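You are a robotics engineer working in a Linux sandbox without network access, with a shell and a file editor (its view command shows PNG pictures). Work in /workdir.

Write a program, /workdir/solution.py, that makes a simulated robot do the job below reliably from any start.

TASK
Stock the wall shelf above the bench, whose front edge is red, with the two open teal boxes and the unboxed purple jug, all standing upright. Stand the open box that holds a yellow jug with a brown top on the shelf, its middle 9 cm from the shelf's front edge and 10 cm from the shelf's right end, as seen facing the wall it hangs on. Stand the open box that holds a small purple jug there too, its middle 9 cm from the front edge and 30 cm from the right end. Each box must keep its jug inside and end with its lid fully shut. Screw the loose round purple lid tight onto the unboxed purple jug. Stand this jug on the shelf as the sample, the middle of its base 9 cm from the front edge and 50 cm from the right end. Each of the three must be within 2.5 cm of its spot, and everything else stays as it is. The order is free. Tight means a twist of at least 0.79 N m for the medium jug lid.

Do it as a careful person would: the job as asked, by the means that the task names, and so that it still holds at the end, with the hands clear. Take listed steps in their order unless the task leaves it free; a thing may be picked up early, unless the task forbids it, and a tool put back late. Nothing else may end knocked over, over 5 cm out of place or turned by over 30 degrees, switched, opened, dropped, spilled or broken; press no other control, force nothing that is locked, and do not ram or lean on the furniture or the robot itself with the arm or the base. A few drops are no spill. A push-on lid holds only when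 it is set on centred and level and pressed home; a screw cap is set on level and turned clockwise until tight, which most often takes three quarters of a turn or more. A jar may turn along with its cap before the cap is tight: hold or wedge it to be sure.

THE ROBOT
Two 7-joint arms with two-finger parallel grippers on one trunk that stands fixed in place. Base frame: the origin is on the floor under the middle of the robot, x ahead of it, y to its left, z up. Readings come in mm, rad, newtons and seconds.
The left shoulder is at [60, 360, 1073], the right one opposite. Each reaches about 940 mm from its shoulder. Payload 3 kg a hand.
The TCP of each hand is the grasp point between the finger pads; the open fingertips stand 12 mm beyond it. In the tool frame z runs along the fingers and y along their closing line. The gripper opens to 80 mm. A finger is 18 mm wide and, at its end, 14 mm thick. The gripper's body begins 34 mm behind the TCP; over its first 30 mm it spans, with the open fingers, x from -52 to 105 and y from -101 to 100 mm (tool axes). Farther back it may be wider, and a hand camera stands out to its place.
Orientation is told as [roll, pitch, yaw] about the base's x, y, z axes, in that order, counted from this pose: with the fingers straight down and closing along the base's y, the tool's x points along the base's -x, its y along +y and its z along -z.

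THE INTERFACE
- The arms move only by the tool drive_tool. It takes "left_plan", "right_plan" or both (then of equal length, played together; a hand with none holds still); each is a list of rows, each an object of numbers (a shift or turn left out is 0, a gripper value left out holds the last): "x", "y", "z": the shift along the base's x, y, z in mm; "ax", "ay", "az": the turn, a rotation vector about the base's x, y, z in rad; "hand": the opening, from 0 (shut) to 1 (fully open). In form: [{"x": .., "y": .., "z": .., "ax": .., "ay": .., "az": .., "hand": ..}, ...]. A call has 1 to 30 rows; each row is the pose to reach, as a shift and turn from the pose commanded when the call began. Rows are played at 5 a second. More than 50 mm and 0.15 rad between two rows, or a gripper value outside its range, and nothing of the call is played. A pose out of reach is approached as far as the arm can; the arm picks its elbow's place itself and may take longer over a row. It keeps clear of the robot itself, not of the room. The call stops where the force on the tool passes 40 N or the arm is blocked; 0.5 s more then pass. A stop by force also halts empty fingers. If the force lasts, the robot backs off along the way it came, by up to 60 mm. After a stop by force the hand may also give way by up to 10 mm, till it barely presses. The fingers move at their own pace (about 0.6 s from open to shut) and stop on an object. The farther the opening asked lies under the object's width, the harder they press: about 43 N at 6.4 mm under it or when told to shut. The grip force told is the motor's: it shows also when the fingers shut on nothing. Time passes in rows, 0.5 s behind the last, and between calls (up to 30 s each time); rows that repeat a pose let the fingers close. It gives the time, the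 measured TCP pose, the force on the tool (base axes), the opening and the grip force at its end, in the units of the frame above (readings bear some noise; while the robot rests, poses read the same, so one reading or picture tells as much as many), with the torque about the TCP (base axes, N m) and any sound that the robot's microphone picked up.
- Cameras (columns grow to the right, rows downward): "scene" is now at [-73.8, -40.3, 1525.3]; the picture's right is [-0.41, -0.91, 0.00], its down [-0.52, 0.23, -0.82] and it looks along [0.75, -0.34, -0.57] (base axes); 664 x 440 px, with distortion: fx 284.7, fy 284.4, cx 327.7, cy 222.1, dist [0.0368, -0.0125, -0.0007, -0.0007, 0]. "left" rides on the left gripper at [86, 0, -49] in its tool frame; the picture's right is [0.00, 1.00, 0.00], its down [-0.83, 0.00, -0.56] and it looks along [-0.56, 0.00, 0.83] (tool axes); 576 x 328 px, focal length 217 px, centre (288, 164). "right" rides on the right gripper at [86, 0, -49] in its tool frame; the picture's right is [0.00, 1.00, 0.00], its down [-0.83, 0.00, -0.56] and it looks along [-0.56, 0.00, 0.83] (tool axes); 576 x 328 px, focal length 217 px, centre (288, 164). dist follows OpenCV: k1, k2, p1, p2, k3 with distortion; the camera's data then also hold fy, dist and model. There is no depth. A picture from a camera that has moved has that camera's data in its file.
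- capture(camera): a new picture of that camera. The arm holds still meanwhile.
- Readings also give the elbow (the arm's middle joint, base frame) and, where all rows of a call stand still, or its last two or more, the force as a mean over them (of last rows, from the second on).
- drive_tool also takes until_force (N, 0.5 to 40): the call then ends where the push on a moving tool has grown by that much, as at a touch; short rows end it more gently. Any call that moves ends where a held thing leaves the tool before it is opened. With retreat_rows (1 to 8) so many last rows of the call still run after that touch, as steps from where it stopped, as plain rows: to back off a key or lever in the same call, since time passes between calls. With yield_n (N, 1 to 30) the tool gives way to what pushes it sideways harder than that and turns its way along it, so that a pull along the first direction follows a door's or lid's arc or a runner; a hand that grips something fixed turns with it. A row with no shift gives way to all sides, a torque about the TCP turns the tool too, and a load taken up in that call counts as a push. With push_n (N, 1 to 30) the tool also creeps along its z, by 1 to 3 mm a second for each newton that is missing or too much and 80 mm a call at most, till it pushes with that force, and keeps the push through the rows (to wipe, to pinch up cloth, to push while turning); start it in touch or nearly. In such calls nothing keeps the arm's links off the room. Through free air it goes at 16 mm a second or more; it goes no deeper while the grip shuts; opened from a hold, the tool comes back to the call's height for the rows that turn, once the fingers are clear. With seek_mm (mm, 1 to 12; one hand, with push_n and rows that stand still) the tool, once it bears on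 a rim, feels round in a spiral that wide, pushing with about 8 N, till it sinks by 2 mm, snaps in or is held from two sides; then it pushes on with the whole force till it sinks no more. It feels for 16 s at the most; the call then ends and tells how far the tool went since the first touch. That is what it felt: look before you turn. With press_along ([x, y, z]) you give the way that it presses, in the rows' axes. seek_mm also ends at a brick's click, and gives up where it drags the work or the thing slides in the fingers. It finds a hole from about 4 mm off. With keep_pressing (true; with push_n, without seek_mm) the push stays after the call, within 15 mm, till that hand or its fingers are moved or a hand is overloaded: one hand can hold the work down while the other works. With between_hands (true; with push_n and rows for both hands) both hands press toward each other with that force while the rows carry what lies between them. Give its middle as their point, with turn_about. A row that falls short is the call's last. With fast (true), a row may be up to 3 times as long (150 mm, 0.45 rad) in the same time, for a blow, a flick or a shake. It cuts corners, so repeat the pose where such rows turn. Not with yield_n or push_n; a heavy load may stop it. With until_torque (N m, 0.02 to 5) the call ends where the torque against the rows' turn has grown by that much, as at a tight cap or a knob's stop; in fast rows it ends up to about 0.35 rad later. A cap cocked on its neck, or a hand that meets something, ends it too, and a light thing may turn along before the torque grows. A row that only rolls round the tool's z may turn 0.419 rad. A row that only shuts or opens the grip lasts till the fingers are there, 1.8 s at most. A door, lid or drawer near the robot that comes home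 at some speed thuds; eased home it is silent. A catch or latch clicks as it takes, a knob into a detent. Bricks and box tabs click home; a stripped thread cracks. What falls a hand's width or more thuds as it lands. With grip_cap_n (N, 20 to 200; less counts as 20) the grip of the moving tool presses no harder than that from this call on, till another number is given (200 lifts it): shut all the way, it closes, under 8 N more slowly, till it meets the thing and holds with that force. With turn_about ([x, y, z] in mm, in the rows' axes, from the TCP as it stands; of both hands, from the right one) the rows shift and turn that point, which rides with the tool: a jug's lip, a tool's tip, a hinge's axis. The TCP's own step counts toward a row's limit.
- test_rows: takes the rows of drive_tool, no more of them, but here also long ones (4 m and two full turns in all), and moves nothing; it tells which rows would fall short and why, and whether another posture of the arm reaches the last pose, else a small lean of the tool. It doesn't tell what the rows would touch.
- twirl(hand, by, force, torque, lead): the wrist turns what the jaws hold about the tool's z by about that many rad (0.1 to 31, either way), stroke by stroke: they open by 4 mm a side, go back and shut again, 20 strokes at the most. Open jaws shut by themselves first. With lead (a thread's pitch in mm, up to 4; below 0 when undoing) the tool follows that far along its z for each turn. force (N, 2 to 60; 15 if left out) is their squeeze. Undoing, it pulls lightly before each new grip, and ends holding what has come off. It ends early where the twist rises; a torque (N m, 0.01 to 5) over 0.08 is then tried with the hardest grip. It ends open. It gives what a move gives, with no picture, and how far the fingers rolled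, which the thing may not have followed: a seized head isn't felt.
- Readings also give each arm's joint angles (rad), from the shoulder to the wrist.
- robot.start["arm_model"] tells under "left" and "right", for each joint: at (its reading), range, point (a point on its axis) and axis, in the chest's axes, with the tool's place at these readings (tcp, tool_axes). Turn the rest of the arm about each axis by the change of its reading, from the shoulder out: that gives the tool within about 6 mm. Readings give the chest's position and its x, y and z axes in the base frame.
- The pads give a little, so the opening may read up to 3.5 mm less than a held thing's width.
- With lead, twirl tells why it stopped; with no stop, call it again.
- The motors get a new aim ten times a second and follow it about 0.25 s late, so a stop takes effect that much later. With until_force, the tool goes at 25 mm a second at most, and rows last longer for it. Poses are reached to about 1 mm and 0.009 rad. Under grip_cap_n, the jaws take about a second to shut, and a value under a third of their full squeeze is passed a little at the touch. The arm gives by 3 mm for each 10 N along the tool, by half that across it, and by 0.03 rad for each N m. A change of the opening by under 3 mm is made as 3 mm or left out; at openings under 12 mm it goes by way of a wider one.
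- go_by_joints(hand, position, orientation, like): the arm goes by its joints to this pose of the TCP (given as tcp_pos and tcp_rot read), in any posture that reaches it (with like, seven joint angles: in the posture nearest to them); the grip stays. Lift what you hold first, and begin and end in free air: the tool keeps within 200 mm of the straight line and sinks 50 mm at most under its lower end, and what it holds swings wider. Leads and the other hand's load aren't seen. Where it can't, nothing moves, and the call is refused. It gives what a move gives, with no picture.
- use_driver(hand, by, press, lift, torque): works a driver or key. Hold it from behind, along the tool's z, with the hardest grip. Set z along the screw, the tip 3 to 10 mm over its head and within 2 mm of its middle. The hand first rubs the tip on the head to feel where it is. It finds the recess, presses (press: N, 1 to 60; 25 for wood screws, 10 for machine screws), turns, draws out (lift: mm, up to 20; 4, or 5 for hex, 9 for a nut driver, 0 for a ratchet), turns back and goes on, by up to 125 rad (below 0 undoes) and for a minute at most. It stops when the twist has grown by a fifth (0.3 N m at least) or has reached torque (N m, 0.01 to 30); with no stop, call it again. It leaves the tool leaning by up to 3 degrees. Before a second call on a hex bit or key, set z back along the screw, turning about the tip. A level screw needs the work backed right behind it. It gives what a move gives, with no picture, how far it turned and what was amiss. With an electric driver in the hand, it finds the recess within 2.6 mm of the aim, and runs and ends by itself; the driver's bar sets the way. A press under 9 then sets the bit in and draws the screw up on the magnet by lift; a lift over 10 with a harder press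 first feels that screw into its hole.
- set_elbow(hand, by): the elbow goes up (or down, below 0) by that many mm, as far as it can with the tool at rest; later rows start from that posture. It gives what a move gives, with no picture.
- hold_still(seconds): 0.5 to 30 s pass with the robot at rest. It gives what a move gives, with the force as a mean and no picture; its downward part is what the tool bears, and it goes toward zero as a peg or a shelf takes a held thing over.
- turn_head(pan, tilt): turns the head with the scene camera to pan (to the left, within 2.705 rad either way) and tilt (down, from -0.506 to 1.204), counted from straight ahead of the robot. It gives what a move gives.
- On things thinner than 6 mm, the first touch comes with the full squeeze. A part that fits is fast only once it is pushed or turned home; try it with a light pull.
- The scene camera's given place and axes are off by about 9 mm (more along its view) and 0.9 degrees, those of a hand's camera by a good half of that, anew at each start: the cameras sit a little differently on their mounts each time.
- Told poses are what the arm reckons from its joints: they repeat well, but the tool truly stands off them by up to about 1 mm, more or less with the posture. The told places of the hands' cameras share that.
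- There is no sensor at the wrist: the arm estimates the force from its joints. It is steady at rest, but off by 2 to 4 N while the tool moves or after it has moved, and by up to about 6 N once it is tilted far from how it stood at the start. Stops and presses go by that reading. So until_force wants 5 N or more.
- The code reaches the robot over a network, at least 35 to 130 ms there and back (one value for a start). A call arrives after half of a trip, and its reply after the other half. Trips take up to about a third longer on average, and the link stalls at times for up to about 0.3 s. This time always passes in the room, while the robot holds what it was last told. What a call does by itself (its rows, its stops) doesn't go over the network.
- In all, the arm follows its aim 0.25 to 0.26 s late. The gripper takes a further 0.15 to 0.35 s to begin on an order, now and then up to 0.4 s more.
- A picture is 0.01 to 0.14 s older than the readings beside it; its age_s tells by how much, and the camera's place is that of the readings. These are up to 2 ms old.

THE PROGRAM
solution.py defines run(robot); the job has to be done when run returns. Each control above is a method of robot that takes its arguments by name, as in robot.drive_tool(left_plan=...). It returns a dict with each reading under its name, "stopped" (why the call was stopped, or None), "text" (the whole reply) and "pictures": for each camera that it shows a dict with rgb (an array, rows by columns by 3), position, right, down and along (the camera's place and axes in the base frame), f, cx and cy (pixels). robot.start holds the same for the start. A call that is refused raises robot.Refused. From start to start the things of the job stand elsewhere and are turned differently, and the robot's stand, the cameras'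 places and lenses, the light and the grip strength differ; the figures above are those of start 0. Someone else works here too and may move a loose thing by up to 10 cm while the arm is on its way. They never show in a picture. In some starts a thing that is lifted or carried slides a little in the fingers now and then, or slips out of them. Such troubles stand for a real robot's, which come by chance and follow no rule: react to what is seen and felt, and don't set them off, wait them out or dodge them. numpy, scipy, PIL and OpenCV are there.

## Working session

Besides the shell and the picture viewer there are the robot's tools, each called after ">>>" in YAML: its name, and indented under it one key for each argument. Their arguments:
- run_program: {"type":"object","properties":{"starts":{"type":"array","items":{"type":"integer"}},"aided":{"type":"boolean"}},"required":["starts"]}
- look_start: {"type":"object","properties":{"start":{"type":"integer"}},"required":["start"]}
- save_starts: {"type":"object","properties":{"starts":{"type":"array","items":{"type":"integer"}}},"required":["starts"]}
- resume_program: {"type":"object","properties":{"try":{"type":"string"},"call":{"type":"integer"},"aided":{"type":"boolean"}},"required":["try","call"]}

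Start 0 reads:
time_s: 0.0
left_tcp_pos: [335.7, 6.4, 1405.9]
left_tcp_rot: [0.0, 0.0, 0.0]
left_force: [0.0, 0.0, 0.0]
left_moment: [0.0, 0.0, 0.0]
left_gripper_width: 80.0
left_finger_force: 0.1
left_joint angles: [0.78, -0.159, 0.108, 1.36, 0.019, 1.939, 0.894]
left_elbow: [75.9, 331.8, 1398.1]
right_tcp_pos: [259.7, -317.4, 1492.3]
right_tcp_rot: [0.0, 0.002, 0.002]
right_force: [0.0, 0.0, 0.0]
right_moment: [0.0, 0.0, 0.0]
right_gripper_width: 80.0
right_finger_force: 0.1
right_joint angles: [0.079, -0.606, 0.047, 1.436, 0.035, 2.313, 0.141]
right_elbow: [-52.1, -364.9, 1379.9]
chest position: [-0.0, -0.0, 1073.2]
chest axes: [[1.0, 0.0, 0.0], [0.0, 1.0, 0.0], [0.0, 0.0, 1.0]]
head pan, tilt: [-0.421, 0.604]
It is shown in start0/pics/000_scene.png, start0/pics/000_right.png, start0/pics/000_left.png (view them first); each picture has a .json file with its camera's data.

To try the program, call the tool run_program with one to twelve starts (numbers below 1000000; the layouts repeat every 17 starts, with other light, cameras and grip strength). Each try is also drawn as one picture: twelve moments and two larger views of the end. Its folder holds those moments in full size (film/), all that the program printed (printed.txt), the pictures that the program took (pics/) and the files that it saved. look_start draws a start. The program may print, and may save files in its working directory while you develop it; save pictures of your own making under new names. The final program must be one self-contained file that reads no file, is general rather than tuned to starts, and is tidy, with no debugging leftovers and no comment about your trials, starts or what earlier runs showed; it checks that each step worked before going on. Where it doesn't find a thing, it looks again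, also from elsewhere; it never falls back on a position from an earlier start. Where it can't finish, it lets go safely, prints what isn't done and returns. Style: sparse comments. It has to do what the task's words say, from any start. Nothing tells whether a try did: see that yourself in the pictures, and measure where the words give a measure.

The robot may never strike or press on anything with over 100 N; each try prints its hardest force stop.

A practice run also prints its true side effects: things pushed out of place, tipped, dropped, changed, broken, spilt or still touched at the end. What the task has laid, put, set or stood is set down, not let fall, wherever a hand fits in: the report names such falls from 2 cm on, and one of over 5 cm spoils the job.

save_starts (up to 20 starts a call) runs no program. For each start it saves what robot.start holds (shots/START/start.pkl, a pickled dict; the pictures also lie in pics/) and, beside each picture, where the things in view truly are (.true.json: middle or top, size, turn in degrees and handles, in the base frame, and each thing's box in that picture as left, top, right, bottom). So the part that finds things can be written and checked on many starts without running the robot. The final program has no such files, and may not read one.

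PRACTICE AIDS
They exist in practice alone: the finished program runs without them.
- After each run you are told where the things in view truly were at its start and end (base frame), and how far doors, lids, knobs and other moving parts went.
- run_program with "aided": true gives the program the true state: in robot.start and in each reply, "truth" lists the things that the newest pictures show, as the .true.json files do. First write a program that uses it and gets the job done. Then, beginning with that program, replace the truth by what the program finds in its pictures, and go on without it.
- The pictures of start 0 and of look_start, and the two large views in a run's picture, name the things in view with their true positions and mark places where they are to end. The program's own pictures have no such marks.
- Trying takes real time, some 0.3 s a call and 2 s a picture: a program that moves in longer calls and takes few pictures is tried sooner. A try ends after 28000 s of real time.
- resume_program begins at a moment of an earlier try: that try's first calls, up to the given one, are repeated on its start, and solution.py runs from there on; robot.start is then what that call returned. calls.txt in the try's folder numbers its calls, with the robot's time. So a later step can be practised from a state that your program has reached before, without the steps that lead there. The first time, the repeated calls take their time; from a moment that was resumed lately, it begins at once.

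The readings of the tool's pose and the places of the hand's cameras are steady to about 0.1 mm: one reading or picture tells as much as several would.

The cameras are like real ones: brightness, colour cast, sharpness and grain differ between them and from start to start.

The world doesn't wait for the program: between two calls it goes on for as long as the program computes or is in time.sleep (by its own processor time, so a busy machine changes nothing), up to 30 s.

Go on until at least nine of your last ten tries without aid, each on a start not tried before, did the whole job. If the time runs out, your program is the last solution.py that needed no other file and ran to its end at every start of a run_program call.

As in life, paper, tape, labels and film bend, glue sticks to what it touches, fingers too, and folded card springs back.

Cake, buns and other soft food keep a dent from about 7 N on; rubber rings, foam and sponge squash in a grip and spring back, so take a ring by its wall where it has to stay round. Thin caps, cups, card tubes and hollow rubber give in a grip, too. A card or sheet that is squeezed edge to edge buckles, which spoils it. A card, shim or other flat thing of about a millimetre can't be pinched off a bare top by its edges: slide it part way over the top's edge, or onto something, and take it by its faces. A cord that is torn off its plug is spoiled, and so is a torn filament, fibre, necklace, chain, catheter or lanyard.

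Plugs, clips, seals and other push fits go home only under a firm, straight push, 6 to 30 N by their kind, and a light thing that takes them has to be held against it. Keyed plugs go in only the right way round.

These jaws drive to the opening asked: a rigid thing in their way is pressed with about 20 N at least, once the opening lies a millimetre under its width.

```bash
cd /workdir; ls -laR . | head -50; cat start0/pics/*.json; nproc; free -g; python3 -c "import cv2, scipy, numpy; print(cv2.__version__, scipy.__version__, numpy.__version__)"; pip list 2>/dev/null
```

```text
.:
total 16
drwxr-xr-x  4 agent agent 4096 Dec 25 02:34 .
drwxr-xr-x 22 root  root  4096 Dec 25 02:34 ..
drwxr-xr-x  2 agent agent 4096 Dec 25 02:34 pics
drwxr-xr-x  3 agent agent 4096 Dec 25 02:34 start0

./pics:
total 8
drwxr-xr-x 2 agent agent 4096 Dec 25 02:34 .
drwxr-xr-x 4 agent agent 4096 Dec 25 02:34 ..

./start0:
total 12
drwxr-xr-x 3 agent agent 4096 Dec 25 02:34 .
drwxr-xr-x 4 agent agent 4096 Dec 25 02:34 ..
drwxr-xr-x 2 agent agent 4096 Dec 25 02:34 pics

./start0/pics:
total 844
drwxr-xr-x 2 agent agent   4096 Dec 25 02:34 .
drwxr-xr-x 3 agent agent   4096 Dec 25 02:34 ..
-rw-r--r-- 1 agent agent    192 Jan  1  1970 000_left.json
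-rw-r--r-- 1 agent agent 254082 Jan  1  1970 000_left.png
-rw-r--r-- 1 agent agent    196 Jan  1  1970 000_right.json
-rw-r--r-- 1 agent agent 236381 Jan  1  1970 000_right.png
-rw-r--r-- 1 agent agent    277 Jan  1  1970 000_scene.json
-rw-r--r-- 1 agent agent 348096 Jan  1  1970 000_scene.png
{"position": [250.1, 5.6, 1454.6], "right": [-0.0008, 1.0, -0.0018], "down": [0.8279, 0.0016, 0.5608], "along": [0.5608, -0.001, -0.8279], "f": 217.3, "cx": 288.0, "cy": 164.0, "age_s": 0.049}{"position": [173.7, -316.2, 1540.6], "right": [-0.0014, 1.0, -0.0024], "down": [0.8283, 0.0026, 0.5601], "along": [0.5602, -0.0012, -0.8283], "f": 217.3, "cx": 288.0, "cy": 164.0, "age_s": 0.034}{"position": [-73.8, -40.3, 1525.3], "right": [-0.4082, -0.9129, 0.0], "down": [-0.5178, 0.2315, -0.8236], "along": [0.7519, -0.3362, -0.5672], "f": 284.7, "cx": 327.7, "cy": 222.1, "fy": 284.4, "dist": [0.0368, -0.0125, -0.0007, -0.0007, 0], "model": "radial", "age_s": 0.041}2
               total        used        free      shared  buff/cache   available
Mem:               3           0           3           0           0           3
Swap:              0           0           0
4.12.0 1.16.1 2.3.5
```

View /workdir/start0/pics/000_scene.png

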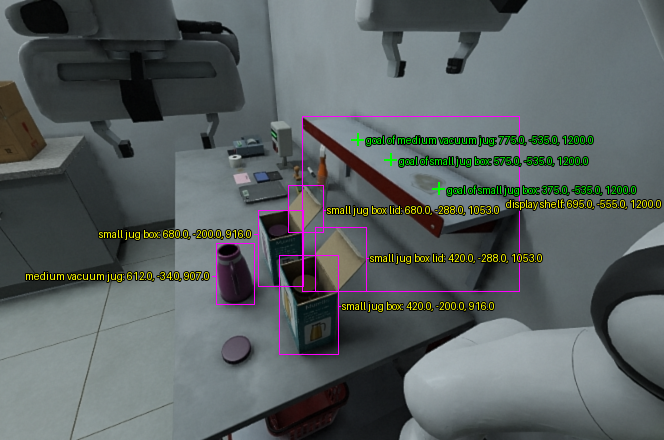

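View /workdir/start0/pics/000_right.png

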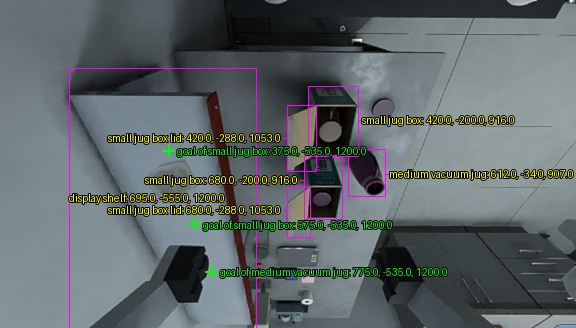

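View /workdir/start0/pics/000_left.png

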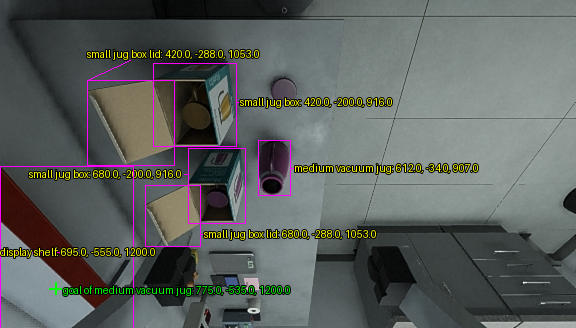

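>>> save_starts:
  starts: [0,1,2,3,4,5,6,7,8,9,10,11,12,13,14,15,16]

```text
shots/0: start.pkl, pics/000_scene.true.json, pics/000_right.true.json, pics/000_left.true.json
shots/1: start.pkl, pics/000_scene.true.json, pics/000_right.true.json, pics/000_left.true.json
shots/2: start.pkl, pics/000_scene.true.json, pics/000_right.true.json, pics/000_left.true.json
shots/3: start.pkl, pics/000_scene.true.json, pics/000_right.true.json, pics/000_left.true.json
shots/4: start.pkl, pics/000_scene.true.json, pics/000_right.true.json, pics/000_left.true.json
shots/5: start.pkl, pics/000_scene.true.json, pics/000_right.true.json, pics/000_left.true.json
shots/6: start.pkl, pics/000_scene.true.json, pics/000_right.true.json, pics/000_left.true.json
shots/7: start.pkl, pics/000_scene.true.json, pics/000_right.true.json, pics/000_left.true.json
shots/8: start.pkl, pics/000_scene.true.json, pics/000_right.true.json, pics/000_left.true.json
shots/9: start.pkl, pics/000_scene.true.json, pics/000_right.true.json, pics/000_left.true.json
shots/10: start.pkl, pics/000_scene.true.json, pics/000_right.true.json, pics/000_left.true.json
shots/11: start.pkl, pics/000_scene.true.json, pics/000_right.true.json, pics/000_left.true.json
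shots/12: start.pkl, pics/000_scene.true.json, pics/000_right.true.json, pics/000_left.true.json
shots/13: start.pkl, pics/000_scene.true.json, pics/000_right.true.json, pics/000_left.true.json
shots/14: start.pkl, pics/000_scene.true.json, pics/000_right.true.json, pics/000_left.true.json
shots/15: start.pkl, pics/000_scene.true.json, pics/000_right.true.json, pics/000_left.true.json
shots/16: start.pkl, pics/000_scene.true.json, pics/000_right.true.json, pics/000_left.true.json
```

```bash
cd /workdir; ls shots/0 shots/0/pics; cat shots/0/pics/000_scene.true.json; echo; cat shots/0/pics/000_left.true.json; echo; python3 -c "
import pickle, numpy as np
d=pickle.load(open('shots/0/start.pkl','rb'))
for k,v in d.items():
    if k=='pictures':
        for c,p in v.items():
            print(c,{a:(b if a!='rgb' else b.shape) for a,b in p.items()})
    else: print(k,':',v)
"
```

```text
shots/0:
pics
start.pkl

shots/0/pics:
000_left.json
000_left.png
000_left.true.json
000_right.json
000_right.png
000_right.true.json
000_scene.json
000_scene.png
000_scene.true.json
{"time_s": 0.0, "things": [{"name": "small jug box", "centre": [680.0, -200.0, 916.0], "size": [147.0, 105.0, 193.0], "yaw": 180.0, "tilt": 0, "foot_top_z": [820.0, 1013.0], "box": [258, 210, 303, 286]}, {"name": "display shelf", "top": [695.0, -555.0, 1200.0], "size": [200.0, 820.0], "yaw": 90.0, "box": [302, 116, 519, 291]}, {"name": "small jug box lid", "centre": [680.0, -288.0, 1053.0], "handles": [[606.0, -306.0, 1071.0]], "moves": "turns", "axis": [1.0, 0.0, 0.0], "pivot": [680.0, -252.0, 1013.0], "now": 133.7, "shut_open": [0.0, 170.0], "box": [288, 185, 323, 232]}, {"name": "small jug box", "centre": [420.0, -200.0, 916.0], "size": [147.0, 105.0, 193.0], "yaw": 180.0, "tilt": 0, "foot_top_z": [820.0, 1013.0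], "box": [279, 255, 338, 354]}, {"name": "small jug box lid", "centre": [420.0, -288.0, 1053.0], "handles": [[346.0, -306.0, 1071.0]], "moves": "turns", "axis": [1.0, 0.0, 0.0], "pivot": [420.0, -252.0, 1013.0], "now": 133.7, "shut_open": [0.0, 170.0], "box": [315, 227, 366, 291]}, {"name": "medium vacuum jug", "centre": [612.0, -34.0, 907.0], "size": [134.0, 102.0, 175.0], "yaw": -180.0, "tilt": 0, "foot_top_z": [820.0, 995.0], "box": [216, 243, 254, 304]}]}
{"time_s": 0.0, "things": [{"name": "small jug box", "centre": [680.0, -200.0, 916.0], "size": [147.0, 105.0, 193.0], "yaw": 180.0, "tilt": 0, "foot_top_z": [820.0, 1013.0], "box": [188, 148, 245, 223]}, {"name": "display shelf", "top": [695.0, -555.0, 1200.0], "size": [200.0, 820.0], "yaw": 90.0, "box": [0, 166, 133, 328]}, {"name": "small jug box lid", "centre": [680.0, -288.0, 1053.0], "handles": [[606.0, -306.0, 1071.0]], "moves": "turns", "axis": [1.0, 0.0, 0.0], "pivot": [680.0, -252.0, 1013.0], "now": 133.7, "shut_open": [0.0, 170.0], "box": [145, 185, 200, 246]}, {"name": "small jug box", "centre": [420.0, -200.0, 916.0], "size": [147.0, 105.0, 193.0], "yaw": 180.0, "tilt": 0, "foot_top_z": [820.0, 1013.0], "box": [153, 63, 236, 146]}, {"name": "small jug box lid", "centre": [420.0, -288.0, 1053.0], "handles": [[346.0, -306.0, 1071.0]], "moves": "turns", "axis": [1.0, 0.0, 0.0], "pivot": [420.0, -252.0, 1013.0], "now": 133.7, "shut_open": [0.0, 170.0], "box": [87, 80, 174, 165]}, {"name": "medium vacuum jug", "centre": [612.0, -34.0, 907.0], "size": [134.0, 102.0, 175.0], "yaw": -180.0, "tilt": 0, "foot_top_z": [820.0, 995.0], "box": [258, 140, 290, 195]}]}
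stopped : None
text : time_s: 0.0
left_tcp_pos: [335.7, 6.4, 1405.9]
left_tcp_rot: [0.0, 0.0, 0.0]
left_force: [0.0, 0.0, 0.0]
left_moment: [0.0, 0.0, 0.0]
left_gripper_width: 80.0
left_finger_force: 0.1
left_joint angles: [0.78, -0.159, 0.108, 1.36, 0.019, 1.939, 0.894]
left_elbow: [75.9, 331.8, 1398.1]
right_tcp_pos: [259.7, -317.4, 1492.3]
right_tcp_rot: [0.0, 0.002, 0.002]
right_force: [0.0, 0.0, 0.0]
right_moment: [0.0, 0.0, 0.0]
right_gripper_width: 80.0
right_finger_force: 0.1
right_joint angles: [0.079, -0.606, 0.047, 1.436, 0.035, 2.313, 0.141]
right_elbow: [-52.1, -364.9, 1379.9]
chest position: [-0.0, -0.0, 1073.2]
chest axes: [[1.0, 0.0, 0.0], [0.0, 1.0, 0.0], [0.0, 0.0, 1.0]]
head pan, tilt: [-0.421, 0.604]
time_s : 0.0
left_tcp_pos : [335.7, 6.4, 1405.9]
left_tcp_rot : [0.0, 0.0, 0.0]
left_force : [0.0, 0.0, 0.0]
left_moment : [0.0, 0.0, 0.0]
left_gripper_width : 80.0
left_finger_force : 0.1
left_joint angles : [0.78, -0.159, 0.108, 1.36, 0.019, 1.939, 0.894]
left_elbow : [75.9, 331.8, 1398.1]
right_tcp_pos : [259.7, -317.4, 1492.3]
right_tcp_rot : [0.0, 0.002, 0.002]
right_force : [0.0, 0.0, 0.0]
right_moment : [0.0, 0.0, 0.0]
right_gripper_width : 80.0
right_finger_force : 0.1
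right_joint angles : [0.079, -0.606, 0.047, 1.436, 0.035, 2.313, 0.141]
right_elbow : [-52.1, -364.9, 1379.9]
chest position : [-0.0, -0.0, 1073.2]
chest axes : [[1.0, 0.0, 0.0], [0.0, 1.0, 0.0], [0.0, 0.0, 1.0]]
head pan, tilt : [-0.421, 0.604]
scene {'position': array([ -73.8,  -40.3, 1525.3]), 'right': array([-0.4082, -0.9129,  0.    ]), 'down': array([-0.5178,  0.2315, -0.8236]), 'along': array([ 0.7519, -0.3362, -0.5672]), 'f': 284.7, 'cx': 327.7, 'cy': 222.1, 'fy': 284.4, 'dist': array([ 0.0368, -0.0125, -0.0007, -0.0007,  0.    ]), 'model': 'radial', 'age_s': 0.041, 'rgb': (440, 664, 3)}
right {'position': array([ 173.7, -316.2, 1540.6]), 'right': array([-0.0014,  1.    , -0.0024]), 'down': array([0.8283, 0.0026, 0.5601]), 'along': array([ 0.5602, -0.0012, -0.8283]), 'f': 217.3, 'cx': 288.0, 'cy': 164.0, 'age_s': 0.034, 'rgb': (328, 576, 3)}
left {'position': array([ 250.1,    5.6, 1454.6]), 'right': array([-8.0e-04,  1.0e+00, -1.8e-03]), 'down': array([0.8279, 0.0016, 0.5608]), 'along': array([ 0.5608, -0.001 , -0.8279]), 'f': 217.3, 'cx': 288.0, 'cy': 164.0, 'age_s': 0.049, 'rgb': (328, 576, 3)}
arm_model : {'left': {'at': [0.78051, -0.15882, 0.10751, 1.36031, 0.0185, 1.93906, 0.89378], 'range': [[-2.86234, 2.86234], [-1.72788, 1.72788], [-2.86234, 2.86234], [0.10472, 3.03687], [-2.86234, 2.86234], [-0.57596, 3.12414], [-3.64774, 2.07694]], 'point': [[60.0, 360.0, 0.0], [60.0, 360.0, 0.0], [24.5, 395.1, 312.0], [75.8, 331.9, 325.0], [280.7, 75.0, 540.2], [280.7, 75.0, 540.2], [335.8, 6.4, 433.2]], 'axis': [[0.0, 0.0, -1.0], [0.7036, 0.7106, 0.0], [0.1123, -0.1112, -0.9874], [0.7748, 0.632, 0.017], [-0.585, 0.7268, -0.36], [0.7791, 0.6269, -0.0003], [0.0002, 0.0002, 1.0]], 'slides': [False, False, False, False, False, False, False], 'tcp': [335.8, 6.4, 333.2], 'tool_axes':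 [[-1.0, -0.0006, 0.0002], [-0.0006, 1.0, -0.0002], [-0.0002, -0.0002, -1.0]]}, 'right': {'at': [0.07889, -0.6065, 0.0473, 1.43606, 0.0356, 2.31239, 0.14067], 'range': [[-2.86234, 2.86234], [-1.72788, 1.72788], [-2.86234, 2.86234], [0.10472, 3.03687], [-2.86234, 2.86234], [-0.57596, 3.12414], [-3.64774, 2.07694]], 'point': [[60.0, -360.0, 0.0], [60.0, -360.0, 0.0], [-119.6, -374.2, 259.6], [-52.4, -365.0, 306.6], [172.8, -329.6, 626.5], [172.8, -329.6, 626.5], [259.8, -317.3, 519.4]], 'axis': [[0.0, 0.0, 1.0], [-0.0788, 0.9969, 0.0], [-0.5682, -0.0449, 0.8217], [-0.1175, 0.9927, -0.027], [0.7307, 0.1048, 0.6746], [-0.1414, 0.99, -0.0006], [-0.0011, -0.0008, -1.0]], 'slides': [False, False, False, False, False, False, False], 'tcp': [259.7, -317.4, 419.4], 'tool_axes': [[-1.0, -0.0012, 0.0011], [-0.0012, 1.0, -0.0008], [-0.0011, -0.0008, -1.0]]}}
```

```bash
cd /workdir; cat > summ.py <<'E'
import json,pickle,glob,sys
import numpy as np
for s in range(17):
    d=pickle.load(open(f'shots/{s}/start.pkl','rb'))
    seen={}
    for c in ['scene','left','right']:
        for t in json.load(open(f'shots/{s}/pics/000_{c}.true.json'))['things']:
            k=(t['name'],tuple(t.get('centre',t.get('top'))))
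            seen[k]=t
    print('==',s,d['left_tcp_pos'],d['right_tcp_pos'],d['chest position'],d['head pan, tilt'],d['pictures']['scene']['rgb'].shape,d['pictures']['scene']['f'],d['pictures']['left']['f'])
    for k,t in sorted(seen.items()):
        print('   ',k[0],k[1],{a:b for a,b in t.items() if a not in('name','centre','top','box','handles','moves','shut_open','tilt')})
E
python3 summ.py
python3 -c "
from PIL import Image
for g in range(3):
    W=Image.new('RGB',(664*3,440*2))
    for i in range(6):
        s=g*6+i
        if s<17: W.paste(Image.open(f'shots/{s}/pics/000_scene.png'),(664*(i%3),440*(i//3)))
    W.save(f'pics/sheet{g}.png')
"
```

```text
== 0 [335.7, 6.4, 1405.9] [259.7, -317.4, 1492.3] [-0.0, -0.0, 1073.2] [-0.421, 0.604] (440, 664, 3) 284.7 217.3
    display shelf (695.0, -555.0, 1200.0) {'size': [200.0, 820.0], 'yaw': 90.0}
    medium vacuum jug (612.0, -34.0, 907.0) {'size': [134.0, 102.0, 175.0], 'yaw': -180.0, 'foot_top_z': [820.0, 995.0]}
    small jug box (420.0, -200.0, 916.0) {'size': [147.0, 105.0, 193.0], 'yaw': 180.0, 'foot_top_z': [820.0, 1013.0]}
    small jug box (680.0, -200.0, 916.0) {'size': [147.0, 105.0, 193.0], 'yaw': 180.0, 'foot_top_z': [820.0, 1013.0]}
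    small jug box lid (420.0, -288.0, 1053.0) {'axis': [1.0, 0.0, 0.0], 'pivot': [420.0, -252.0, 1013.0], 'now': 133.7}
    small jug box lid (680.0, -288.0, 1053.0) {'axis': [1.0, 0.0, 0.0], 'pivot': [680.0, -252.0, 1013.0], 'now': 133.7}
== 1 [335.8, -9.1, 1406.6] [271.8, -307.9, 1494.4] [0.0, -0.0, 1073.0] [-0.621, 0.637] (440, 664, 3) 309.5 217.3
    display shelf (695.0, -555.0, 1200.0) {'size': [200.0, 820.0], 'yaw': 90.0}
    medium vacuum jug (588.0, -20.0, 907.0) {'size': [134.0, 102.0, 175.0], 'yaw': -180.0, 'foot_top_z': [820.0, 995.0]}
    small jug box (420.0, -200.0, 916.0) {'size': [147.0, 105.0, 193.0], 'yaw': 180.0, 'foot_top_z': [820.0, 1013.0]}
    small jug box (680.0, -200.0, 916.0) {'size': [147.0, 105.0, 193.0], 'yaw': 180.0, 'foot_top_z': [820.0, 1013.0]}
    small jug box lid (420.0, -288.0, 1053.0) {'axis': [1.0, 0.0, 0.0], 'pivot': [420.0, -252.0, 1013.0], 'now': 133.7}
    small jug box lid (680.0, -288.0, 1053.0) {'axis': [1.0, 0.0, 0.0], 'pivot': [680.0, -252.0, 1013.0], 'now': 133.7}
== 2 [333.7, -38.6, 1406.3] [263.3, -315.4, 1523.8] [0.2, -0.0, 1073.0] [-0.675, 0.614] (440, 664, 3) 332.2 217.3
    display shelf (695.0, -605.0, 1200.0) {'size': [200.0, 820.0], 'yaw': 90.0}
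    medium vacuum jug (617.0, -120.0, 907.0) {'size': [134.0, 102.0, 175.0], 'yaw': -180.0, 'foot_top_z': [820.0, 995.0]}
    small jug box (420.0, -250.0, 916.0) {'size': [147.0, 105.0, 193.0], 'yaw': 180.0, 'foot_top_z': [820.0, 1013.0]}
    small jug box (680.0, -250.0, 916.0) {'size': [147.0, 105.0, 193.0], 'yaw': 180.0, 'foot_top_z': [820.0, 1013.0]}
    small jug box lid (420.0, -338.0, 1053.0) {'axis': [1.0, 0.0, 0.0], 'pivot': [420.0, -302.0, 1013.0], 'now': 133.7}
    small jug box lid (680.0, -338.0, 1053.0) {'axis': [1.0, 0.0, 0.0], 'pivot': [680.0, -302.0, 1013.0], 'now': 133.7}
== 3 [333.9, -33.2, 1406.7] [271.3, -401.9, 1434.1] [0.0, -0.2, 1073.0] [-0.688, 0.593] (440, 664, 3) 257.4 217.3
    display shelf (695.0, -655.0, 1200.0) {'size': [200.0, 820.0], 'yaw': 90.0}
    medium vacuum jug (611.0, -143.0, 907.0) {'size': [134.0, 102.0, 175.0], 'yaw': -180.0, 'foot_top_z': [820.0, 995.0]}
    small jug box (420.0, -300.0, 916.0) {'size': [147.0, 105.0, 193.0], 'yaw': -180.0, 'foot_top_z': [820.0, 1013.0]}
    small jug box (680.0, -300.0, 916.0) {'size': [147.0, 105.0, 193.0], 'yaw': -180.0, 'foot_top_z': [820.0, 1013.0]}
    small jug box lid (420.0, -388.0, 1053.0) {'axis': [1.0, 0.0, 0.0], 'pivot': [420.0, -352.0, 1013.0], 'now': 133.7}
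    small jug box lid (680.0, -388.0, 1053.0) {'axis': [1.0, 0.0, 0.0], 'pivot': [680.0, -352.0, 1013.0], 'now': 133.7}
== 4 [335.9, -10.3, 1405.7] [269.8, -309.0, 1491.9] [0.2, 0.0, 1072.8] [-0.529, 0.545] (440, 664, 3) 296.1 217.3
    display shelf (695.0, -705.0, 1200.0) {'size': [200.0, 820.0], 'yaw': 90.0}
    medium vacuum jug (622.0, -178.0, 907.0) {'size': [134.0, 102.0, 175.0], 'yaw': -180.0, 'foot_top_z': [820.0, 995.0]}
    small jug box (420.0, -350.0, 916.0) {'size': [147.0, 105.0, 193.0], 'yaw': 180.0, 'foot_top_z': [820.0, 1013.0]}
    small jug box (680.0, -350.0, 916.0) {'size': [147.0, 105.0, 193.0], 'yaw': 180.0, 'foot_top_z': [820.0, 1013.0]}
    small jug box lid (420.0, -438.0, 1053.0) {'axis': [1.0, 0.0, 0.0], 'pivot': [420.0, -402.0, 1013.0], 'now': 133.7}
    small jug box lid (680.0, -438.0, 1053.0) {'axis': [1.0, 0.0, 0.0], 'pivot': [680.0, -402.0, 1013.0], 'now': 133.7}
== 5 [330.0, -61.5, 1406.5] [253.2, -322.7, 1509.8] [0.0, 0.1, 1072.9] [-0.567, 0.541] (440, 664, 3) 280.2 217.3
    display shelf (695.0, -605.0, 1200.0) {'size': [200.0, 820.0], 'yaw': 90.0}
    medium vacuum jug (626.0, -116.0, 907.0) {'size': [134.0, 102.0, 175.0], 'yaw': -180.0, 'foot_top_z': [820.0, 995.0]}
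    small jug box (420.0, -250.0, 916.0) {'size': [147.0, 105.0, 193.0], 'yaw': 180.0, 'foot_top_z': [820.0, 1013.0]}
    small jug box (680.0, -250.0, 916.0) {'size': [147.0, 105.0, 193.0], 'yaw': 180.0, 'foot_top_z': [820.0, 1013.0]}
    small jug box lid (420.0, -338.0, 1053.0) {'axis': [1.0, 0.0, 0.0], 'pivot': [420.0, -302.0, 1013.0], 'now': 133.7}
    small jug box lid (680.0, -338.0, 1053.0) {'axis': [1.0, 0.0, 0.0], 'pivot': [680.0, -302.0, 1013.0], 'now': 133.7}
== 6 [331.4, -54.4, 1406.3] [323.5, -361.7, 1475.1] [0.1, 0.0, 1073.1] [-0.599, 0.567] (440, 664, 3) 311.3 217.3
    display shelf (695.0, -655.0, 1200.0) {'size': [200.0, 820.0], 'yaw': 90.0}
    medium vacuum jug (649.0, -181.0, 907.0) {'size': [134.0, 102.0, 175.0], 'yaw': -180.0, 'foot_top_z': [820.0, 995.0]}
    small jug box (420.0, -300.0, 916.0) {'size': [147.0, 105.0, 193.0], 'yaw': -180.0, 'foot_top_z': [820.0, 1013.0]}
    small jug box (680.0, -300.0, 916.0) {'size': [147.0, 105.0, 193.0], 'yaw': -180.0, 'foot_top_z': [820.0, 1013.0]}
    small jug box lid (420.0, -388.0, 1053.0) {'axis': [1.0, 0.0, 0.0], 'pivot': [420.0, -352.0, 1013.0], 'now': 133.7}
    small jug box lid (680.0, -388.0, 1053.0) {'axis': [1.0, 0.0, 0.0], 'pivot': [680.0, -352.0, 1013.0], 'now': 133.7}
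== 7 [332.3, -45.7, 1406.2] [244.7, -328.8, 1497.4] [-0.1, -0.0, 1072.9] [-0.543, 0.679] (440, 664, 3) 277.5 217.3
    display shelf (695.0, -555.0, 1200.0) {'size': [200.0, 820.0], 'yaw': 90.0}
    medium vacuum jug (653.0, -50.0, 907.0) {'size': [134.0, 102.0, 175.0], 'yaw': -180.0, 'foot_top_z': [820.0, 995.0]}
    small jug box (420.0, -200.0, 916.0) {'size': [147.0, 105.0, 193.0], 'yaw': 180.0, 'foot_top_z': [820.0, 1013.0]}
    small jug box (680.0, -200.0, 916.0) {'size': [147.0, 105.0, 193.0], 'yaw': 180.0, 'foot_top_z': [820.0, 1013.0]}
    small jug box lid (420.0, -288.0, 1053.0) {'axis': [1.0, 0.0, 0.0], 'pivot': [420.0, -252.0, 1013.0], 'now': 133.7}
    small jug box lid (680.0, -288.0, 1053.0) {'axis': [1.0, 0.0, 0.0], 'pivot': [680.0, -252.0, 1013.0], 'now': 133.7}
== 8 [334.4, -32.2, 1406.8] [190.2, -276.8, 1525.3] [0.1, -0.0, 1073.0] [-0.475, 0.637] (440, 664, 3) 301.9 217.3
    display shelf (695.0, -605.0, 1200.0) {'size': [200.0, 820.0], 'yaw': 90.0}
    medium vacuum jug (602.0, -84.0, 907.0) {'size': [134.0, 102.0, 175.0], 'yaw': -180.0, 'foot_top_z': [820.0, 995.0]}
    small jug box (420.0, -250.0, 916.0) {'size': [147.0, 105.0, 193.0], 'yaw': -180.0, 'foot_top_z': [820.0, 1013.0]}
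    small jug box (680.0, -250.0, 916.0) {'size': [147.0, 105.0, 193.0], 'yaw': -180.0, 'foot_top_z': [820.0, 1013.0]}
    small jug box lid (420.0, -338.0, 1053.0) {'axis': [1.0, 0.0, 0.0], 'pivot': [420.0, -302.0, 1013.0], 'now': 133.7}
    small jug box lid (680.0, -338.0, 1053.0) {'axis': [1.0, 0.0, 0.0], 'pivot': [680.0, -302.0, 1013.0], 'now': 133.7}
== 9 [334.4, -30.1, 1406.6] [253.4, -322.9, 1501.7] [-0.1, 0.2, 1073.0] [-0.585, 0.67] (440, 664, 3) 275.4 217.3
    display shelf (695.0, -655.0, 1200.0) {'size': [200.0, 820.0], 'yaw': 90.0}
    medium vacuum jug (600.0, -178.0, 907.0) {'size': [134.0, 102.0, 175.0], 'yaw': -180.0, 'foot_top_z': [820.0, 995.0]}
    small jug box (420.0, -300.0, 916.0) {'size': [147.0, 105.0, 193.0], 'yaw': 180.0, 'foot_top_z': [820.0, 1013.0]}
    small jug box (680.0, -300.0, 916.0) {'size': [147.0, 105.0, 193.0], 'yaw': 180.0, 'foot_top_z': [820.0, 1013.0]}
    small jug box lid (420.0, -388.0, 1053.0) {'axis': [1.0, 0.0, 0.0], 'pivot': [420.0, -352.0, 1013.0], 'now': 133.7}
    small jug box lid (680.0, -388.0, 1053.0) {'axis': [1.0, 0.0, 0.0], 'pivot': [680.0, -352.0, 1013.0], 'now': 133.7}
== 10 [333.5, -42.2, 1406.3] [305.8, -375.8, 1477.6] [0.1, -0.0, 1073.0] [-0.569, 0.599] (440, 664, 3) 274.6 217.3
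    display shelf (695.0, -655.0, 1200.0) {'size': [200.0, 820.0], 'yaw': 90.0}
    medium vacuum jug (598.0, -106.0, 907.0) {'size': [134.0, 102.0, 175.0], 'yaw': -180.0, 'foot_top_z': [820.0, 995.0]}
    small jug box (420.0, -300.0, 916.0) {'size': [147.0, 105.0, 193.0], 'yaw': -180.0, 'foot_top_z': [820.0, 1013.0]}
    small jug box (680.0, -300.0, 916.0) {'size': [147.0, 105.0, 193.0], 'yaw': -180.0, 'foot_top_z': [820.0, 1013.0]}
    small jug box lid (420.0, -388.0, 1053.0) {'axis': [1.0, 0.0, 0.0], 'pivot': [420.0, -352.0, 1013.0], 'now': 133.7}
    small jug box lid (680.0, -388.0, 1053.0) {'axis': [1.0, 0.0, 0.0], 'pivot': [680.0, -352.0, 1013.0], 'now': 133.7}
== 11 [336.3, -4.2, 1407.0] [370.2, -480.6, 1446.7] [0.0, -0.1, 1072.8] [-0.553, 0.597] (440, 664, 3) 337.9 217.3
    display shelf (695.0, -705.0, 1200.0) {'size': [200.0, 820.0], 'yaw': 90.0}
    medium vacuum jug (640.0, -196.0, 907.0) {'size': [134.0, 102.0, 175.0], 'yaw': -180.0, 'foot_top_z': [820.0, 995.0]}
    small jug box (420.0, -350.0, 916.0) {'size': [147.0, 105.0, 193.0], 'yaw': 180.0, 'foot_top_z': [820.0, 1013.0]}
    small jug box (680.0, -350.0, 916.0) {'size': [147.0, 105.0, 193.0], 'yaw': 180.0, 'foot_top_z': [820.0, 1013.0]}
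    small jug box lid (420.0, -438.0, 1053.0) {'axis': [1.0, 0.0, 0.0], 'pivot': [420.0, -402.0, 1013.0], 'now': 133.7}
    small jug box lid (680.0, -438.0, 1053.0) {'axis': [1.0, 0.0, 0.0], 'pivot': [680.0, -402.0, 1013.0], 'now': 133.7}
== 12 [334.9, -25.0, 1406.2] [286.3, -293.9, 1512.4] [0.2, -0.2, 1072.9] [-0.422, 0.604] (440, 664, 3) 327.7 217.3
    display shelf (695.0, -555.0, 1200.0) {'size': [200.0, 820.0], 'yaw': 90.0}
    medium vacuum jug (646.0, -57.0, 907.0) {'size': [134.0, 102.0, 175.0], 'yaw': -180.0, 'foot_top_z': [820.0, 995.0]}
    small jug box (420.0, -200.0, 916.0) {'size': [147.0, 105.0, 193.0], 'yaw': -180.0, 'foot_top_z': [820.0, 1013.0]}
    small jug box (680.0, -200.0, 916.0) {'size': [147.0, 105.0, 193.0], 'yaw': -180.0, 'foot_top_z': [820.0, 1013.0]}
    small jug box lid (420.0, -288.0, 1053.0) {'axis': [1.0, 0.0, 0.0], 'pivot': [420.0, -252.0, 1013.0], 'now': 133.7}
    small jug box lid (680.0, -288.0, 1053.0) {'axis': [1.0, 0.0, 0.0], 'pivot': [680.0, -252.0, 1013.0], 'now': 133.7}
== 13 [335.2, -6.5, 1406.3] [259.0, -318.6, 1512.8] [0.0, 0.2, 1072.9] [-0.571, 0.553] (440, 664, 3) 275.0 217.3
    display shelf (695.0, -705.0, 1200.0) {'size': [200.0, 820.0], 'yaw': 90.0}
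    medium vacuum jug (615.0, -200.0, 907.0) {'size': [134.0, 102.0, 175.0], 'yaw': -180.0, 'foot_top_z': [820.0, 995.0]}
    small jug box (420.0, -350.0, 916.0) {'size': [147.0, 105.0, 193.0], 'yaw': 180.0, 'foot_top_z': [820.0, 1013.0]}
    small jug box (680.0, -350.0, 916.0) {'size': [147.0, 105.0, 193.0], 'yaw': 180.0, 'foot_top_z': [820.0, 1013.0]}
    small jug box lid (420.0, -438.0, 1053.0) {'axis': [1.0, 0.0, 0.0], 'pivot': [420.0, -402.0, 1013.0], 'now': 133.7}
    small jug box lid (680.0, -438.0, 1053.0) {'axis': [1.0, 0.0, 0.0], 'pivot': [680.0, -402.0, 1013.0], 'now': 133.7}
== 14 [335.9, -14.2, 1405.8] [270.7, -402.3, 1435.9] [-0.2, 0.1, 1072.9] [-0.483, 0.555] (440, 664, 3) 279.7 217.3
    display shelf (695.0, -655.0, 1200.0) {'size': [200.0, 820.0], 'yaw': 90.0}
    medium vacuum jug (587.0, -181.0, 907.0) {'size': [134.0, 102.0, 175.0], 'yaw': -180.0, 'foot_top_z': [820.0, 995.0]}
    small jug box (420.0, -300.0, 916.0) {'size': [147.0, 105.0, 193.0], 'yaw': -180.0, 'foot_top_z': [820.0, 1013.0]}
    small jug box (680.0, -300.0, 916.0) {'size': [147.0, 105.0, 193.0], 'yaw': -180.0, 'foot_top_z': [820.0, 1013.0]}
    small jug box lid (420.0, -388.0, 1053.0) {'axis': [1.0, 0.0, 0.0], 'pivot': [420.0, -352.0, 1013.0], 'now': 133.7}
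    small jug box lid (680.0, -388.0, 1053.0) {'axis': [1.0, 0.0, 0.0], 'pivot': [680.0, -352.0, 1013.0], 'now': 133.7}
== 15 [335.0, -24.3, 1406.2] [193.5, -274.8, 1525.2] [0.0, 0.1, 1072.9] [-0.654, 0.581] (440, 664, 3) 293.1 217.3
    display shelf (695.0, -655.0, 1200.0) {'size': [200.0, 820.0], 'yaw': 90.0}
    medium vacuum jug (609.0, -136.0, 907.0) {'size': [134.0, 102.0, 175.0], 'yaw': -180.0, 'foot_top_z': [820.0, 995.0]}
    small jug box (420.0, -300.0, 916.0) {'size': [147.0, 105.0, 193.0], 'yaw': -180.0, 'foot_top_z': [820.0, 1013.0]}
    small jug box (680.0, -300.0, 916.0) {'size': [147.0, 105.0, 193.0], 'yaw': -180.0, 'foot_top_z': [820.0, 1013.0]}
    small jug box lid (420.0, -388.0, 1053.0) {'axis': [1.0, 0.0, 0.0], 'pivot': [420.0, -352.0, 1013.0], 'now': 133.7}
    small jug box lid (680.0, -388.0, 1053.0) {'axis': [1.0, 0.0, 0.0], 'pivot': [680.0, -352.0, 1013.0], 'now': 133.7}
== 16 [335.8, 13.1, 1406.5] [409.2, -375.7, 1449.8] [0.1, -0.1, 1073.0] [-0.6, 0.639] (440, 664, 3) 331.9 217.3
    display shelf (695.0, -555.0, 1200.0) {'size': [200.0, 820.0], 'yaw': 90.0}
    medium vacuum jug (635.0, -51.0, 907.0) {'size': [134.0, 102.0, 175.0], 'yaw': -180.0, 'foot_top_z': [820.0, 995.0]}
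    small jug box (420.0, -200.0, 916.0) {'size': [147.0, 105.0, 193.0], 'yaw': -180.0, 'foot_top_z': [820.0, 1013.0]}
    small jug box (680.0, -200.0, 916.0) {'size': [147.0, 105.0, 193.0], 'yaw': -180.0, 'foot_top_z': [820.0, 1013.0]}
    small jug box lid (420.0, -288.0, 1053.0) {'axis': [1.0, 0.0, 0.0], 'pivot': [420.0, -252.0, 1013.0], 'now': 133.7}
    small jug box lid (680.0, -288.0, 1053.0) {'axis': [1.0, 0.0, 0.0], 'pivot': [680.0, -252.0, 1013.0], 'now': 133.7}
```

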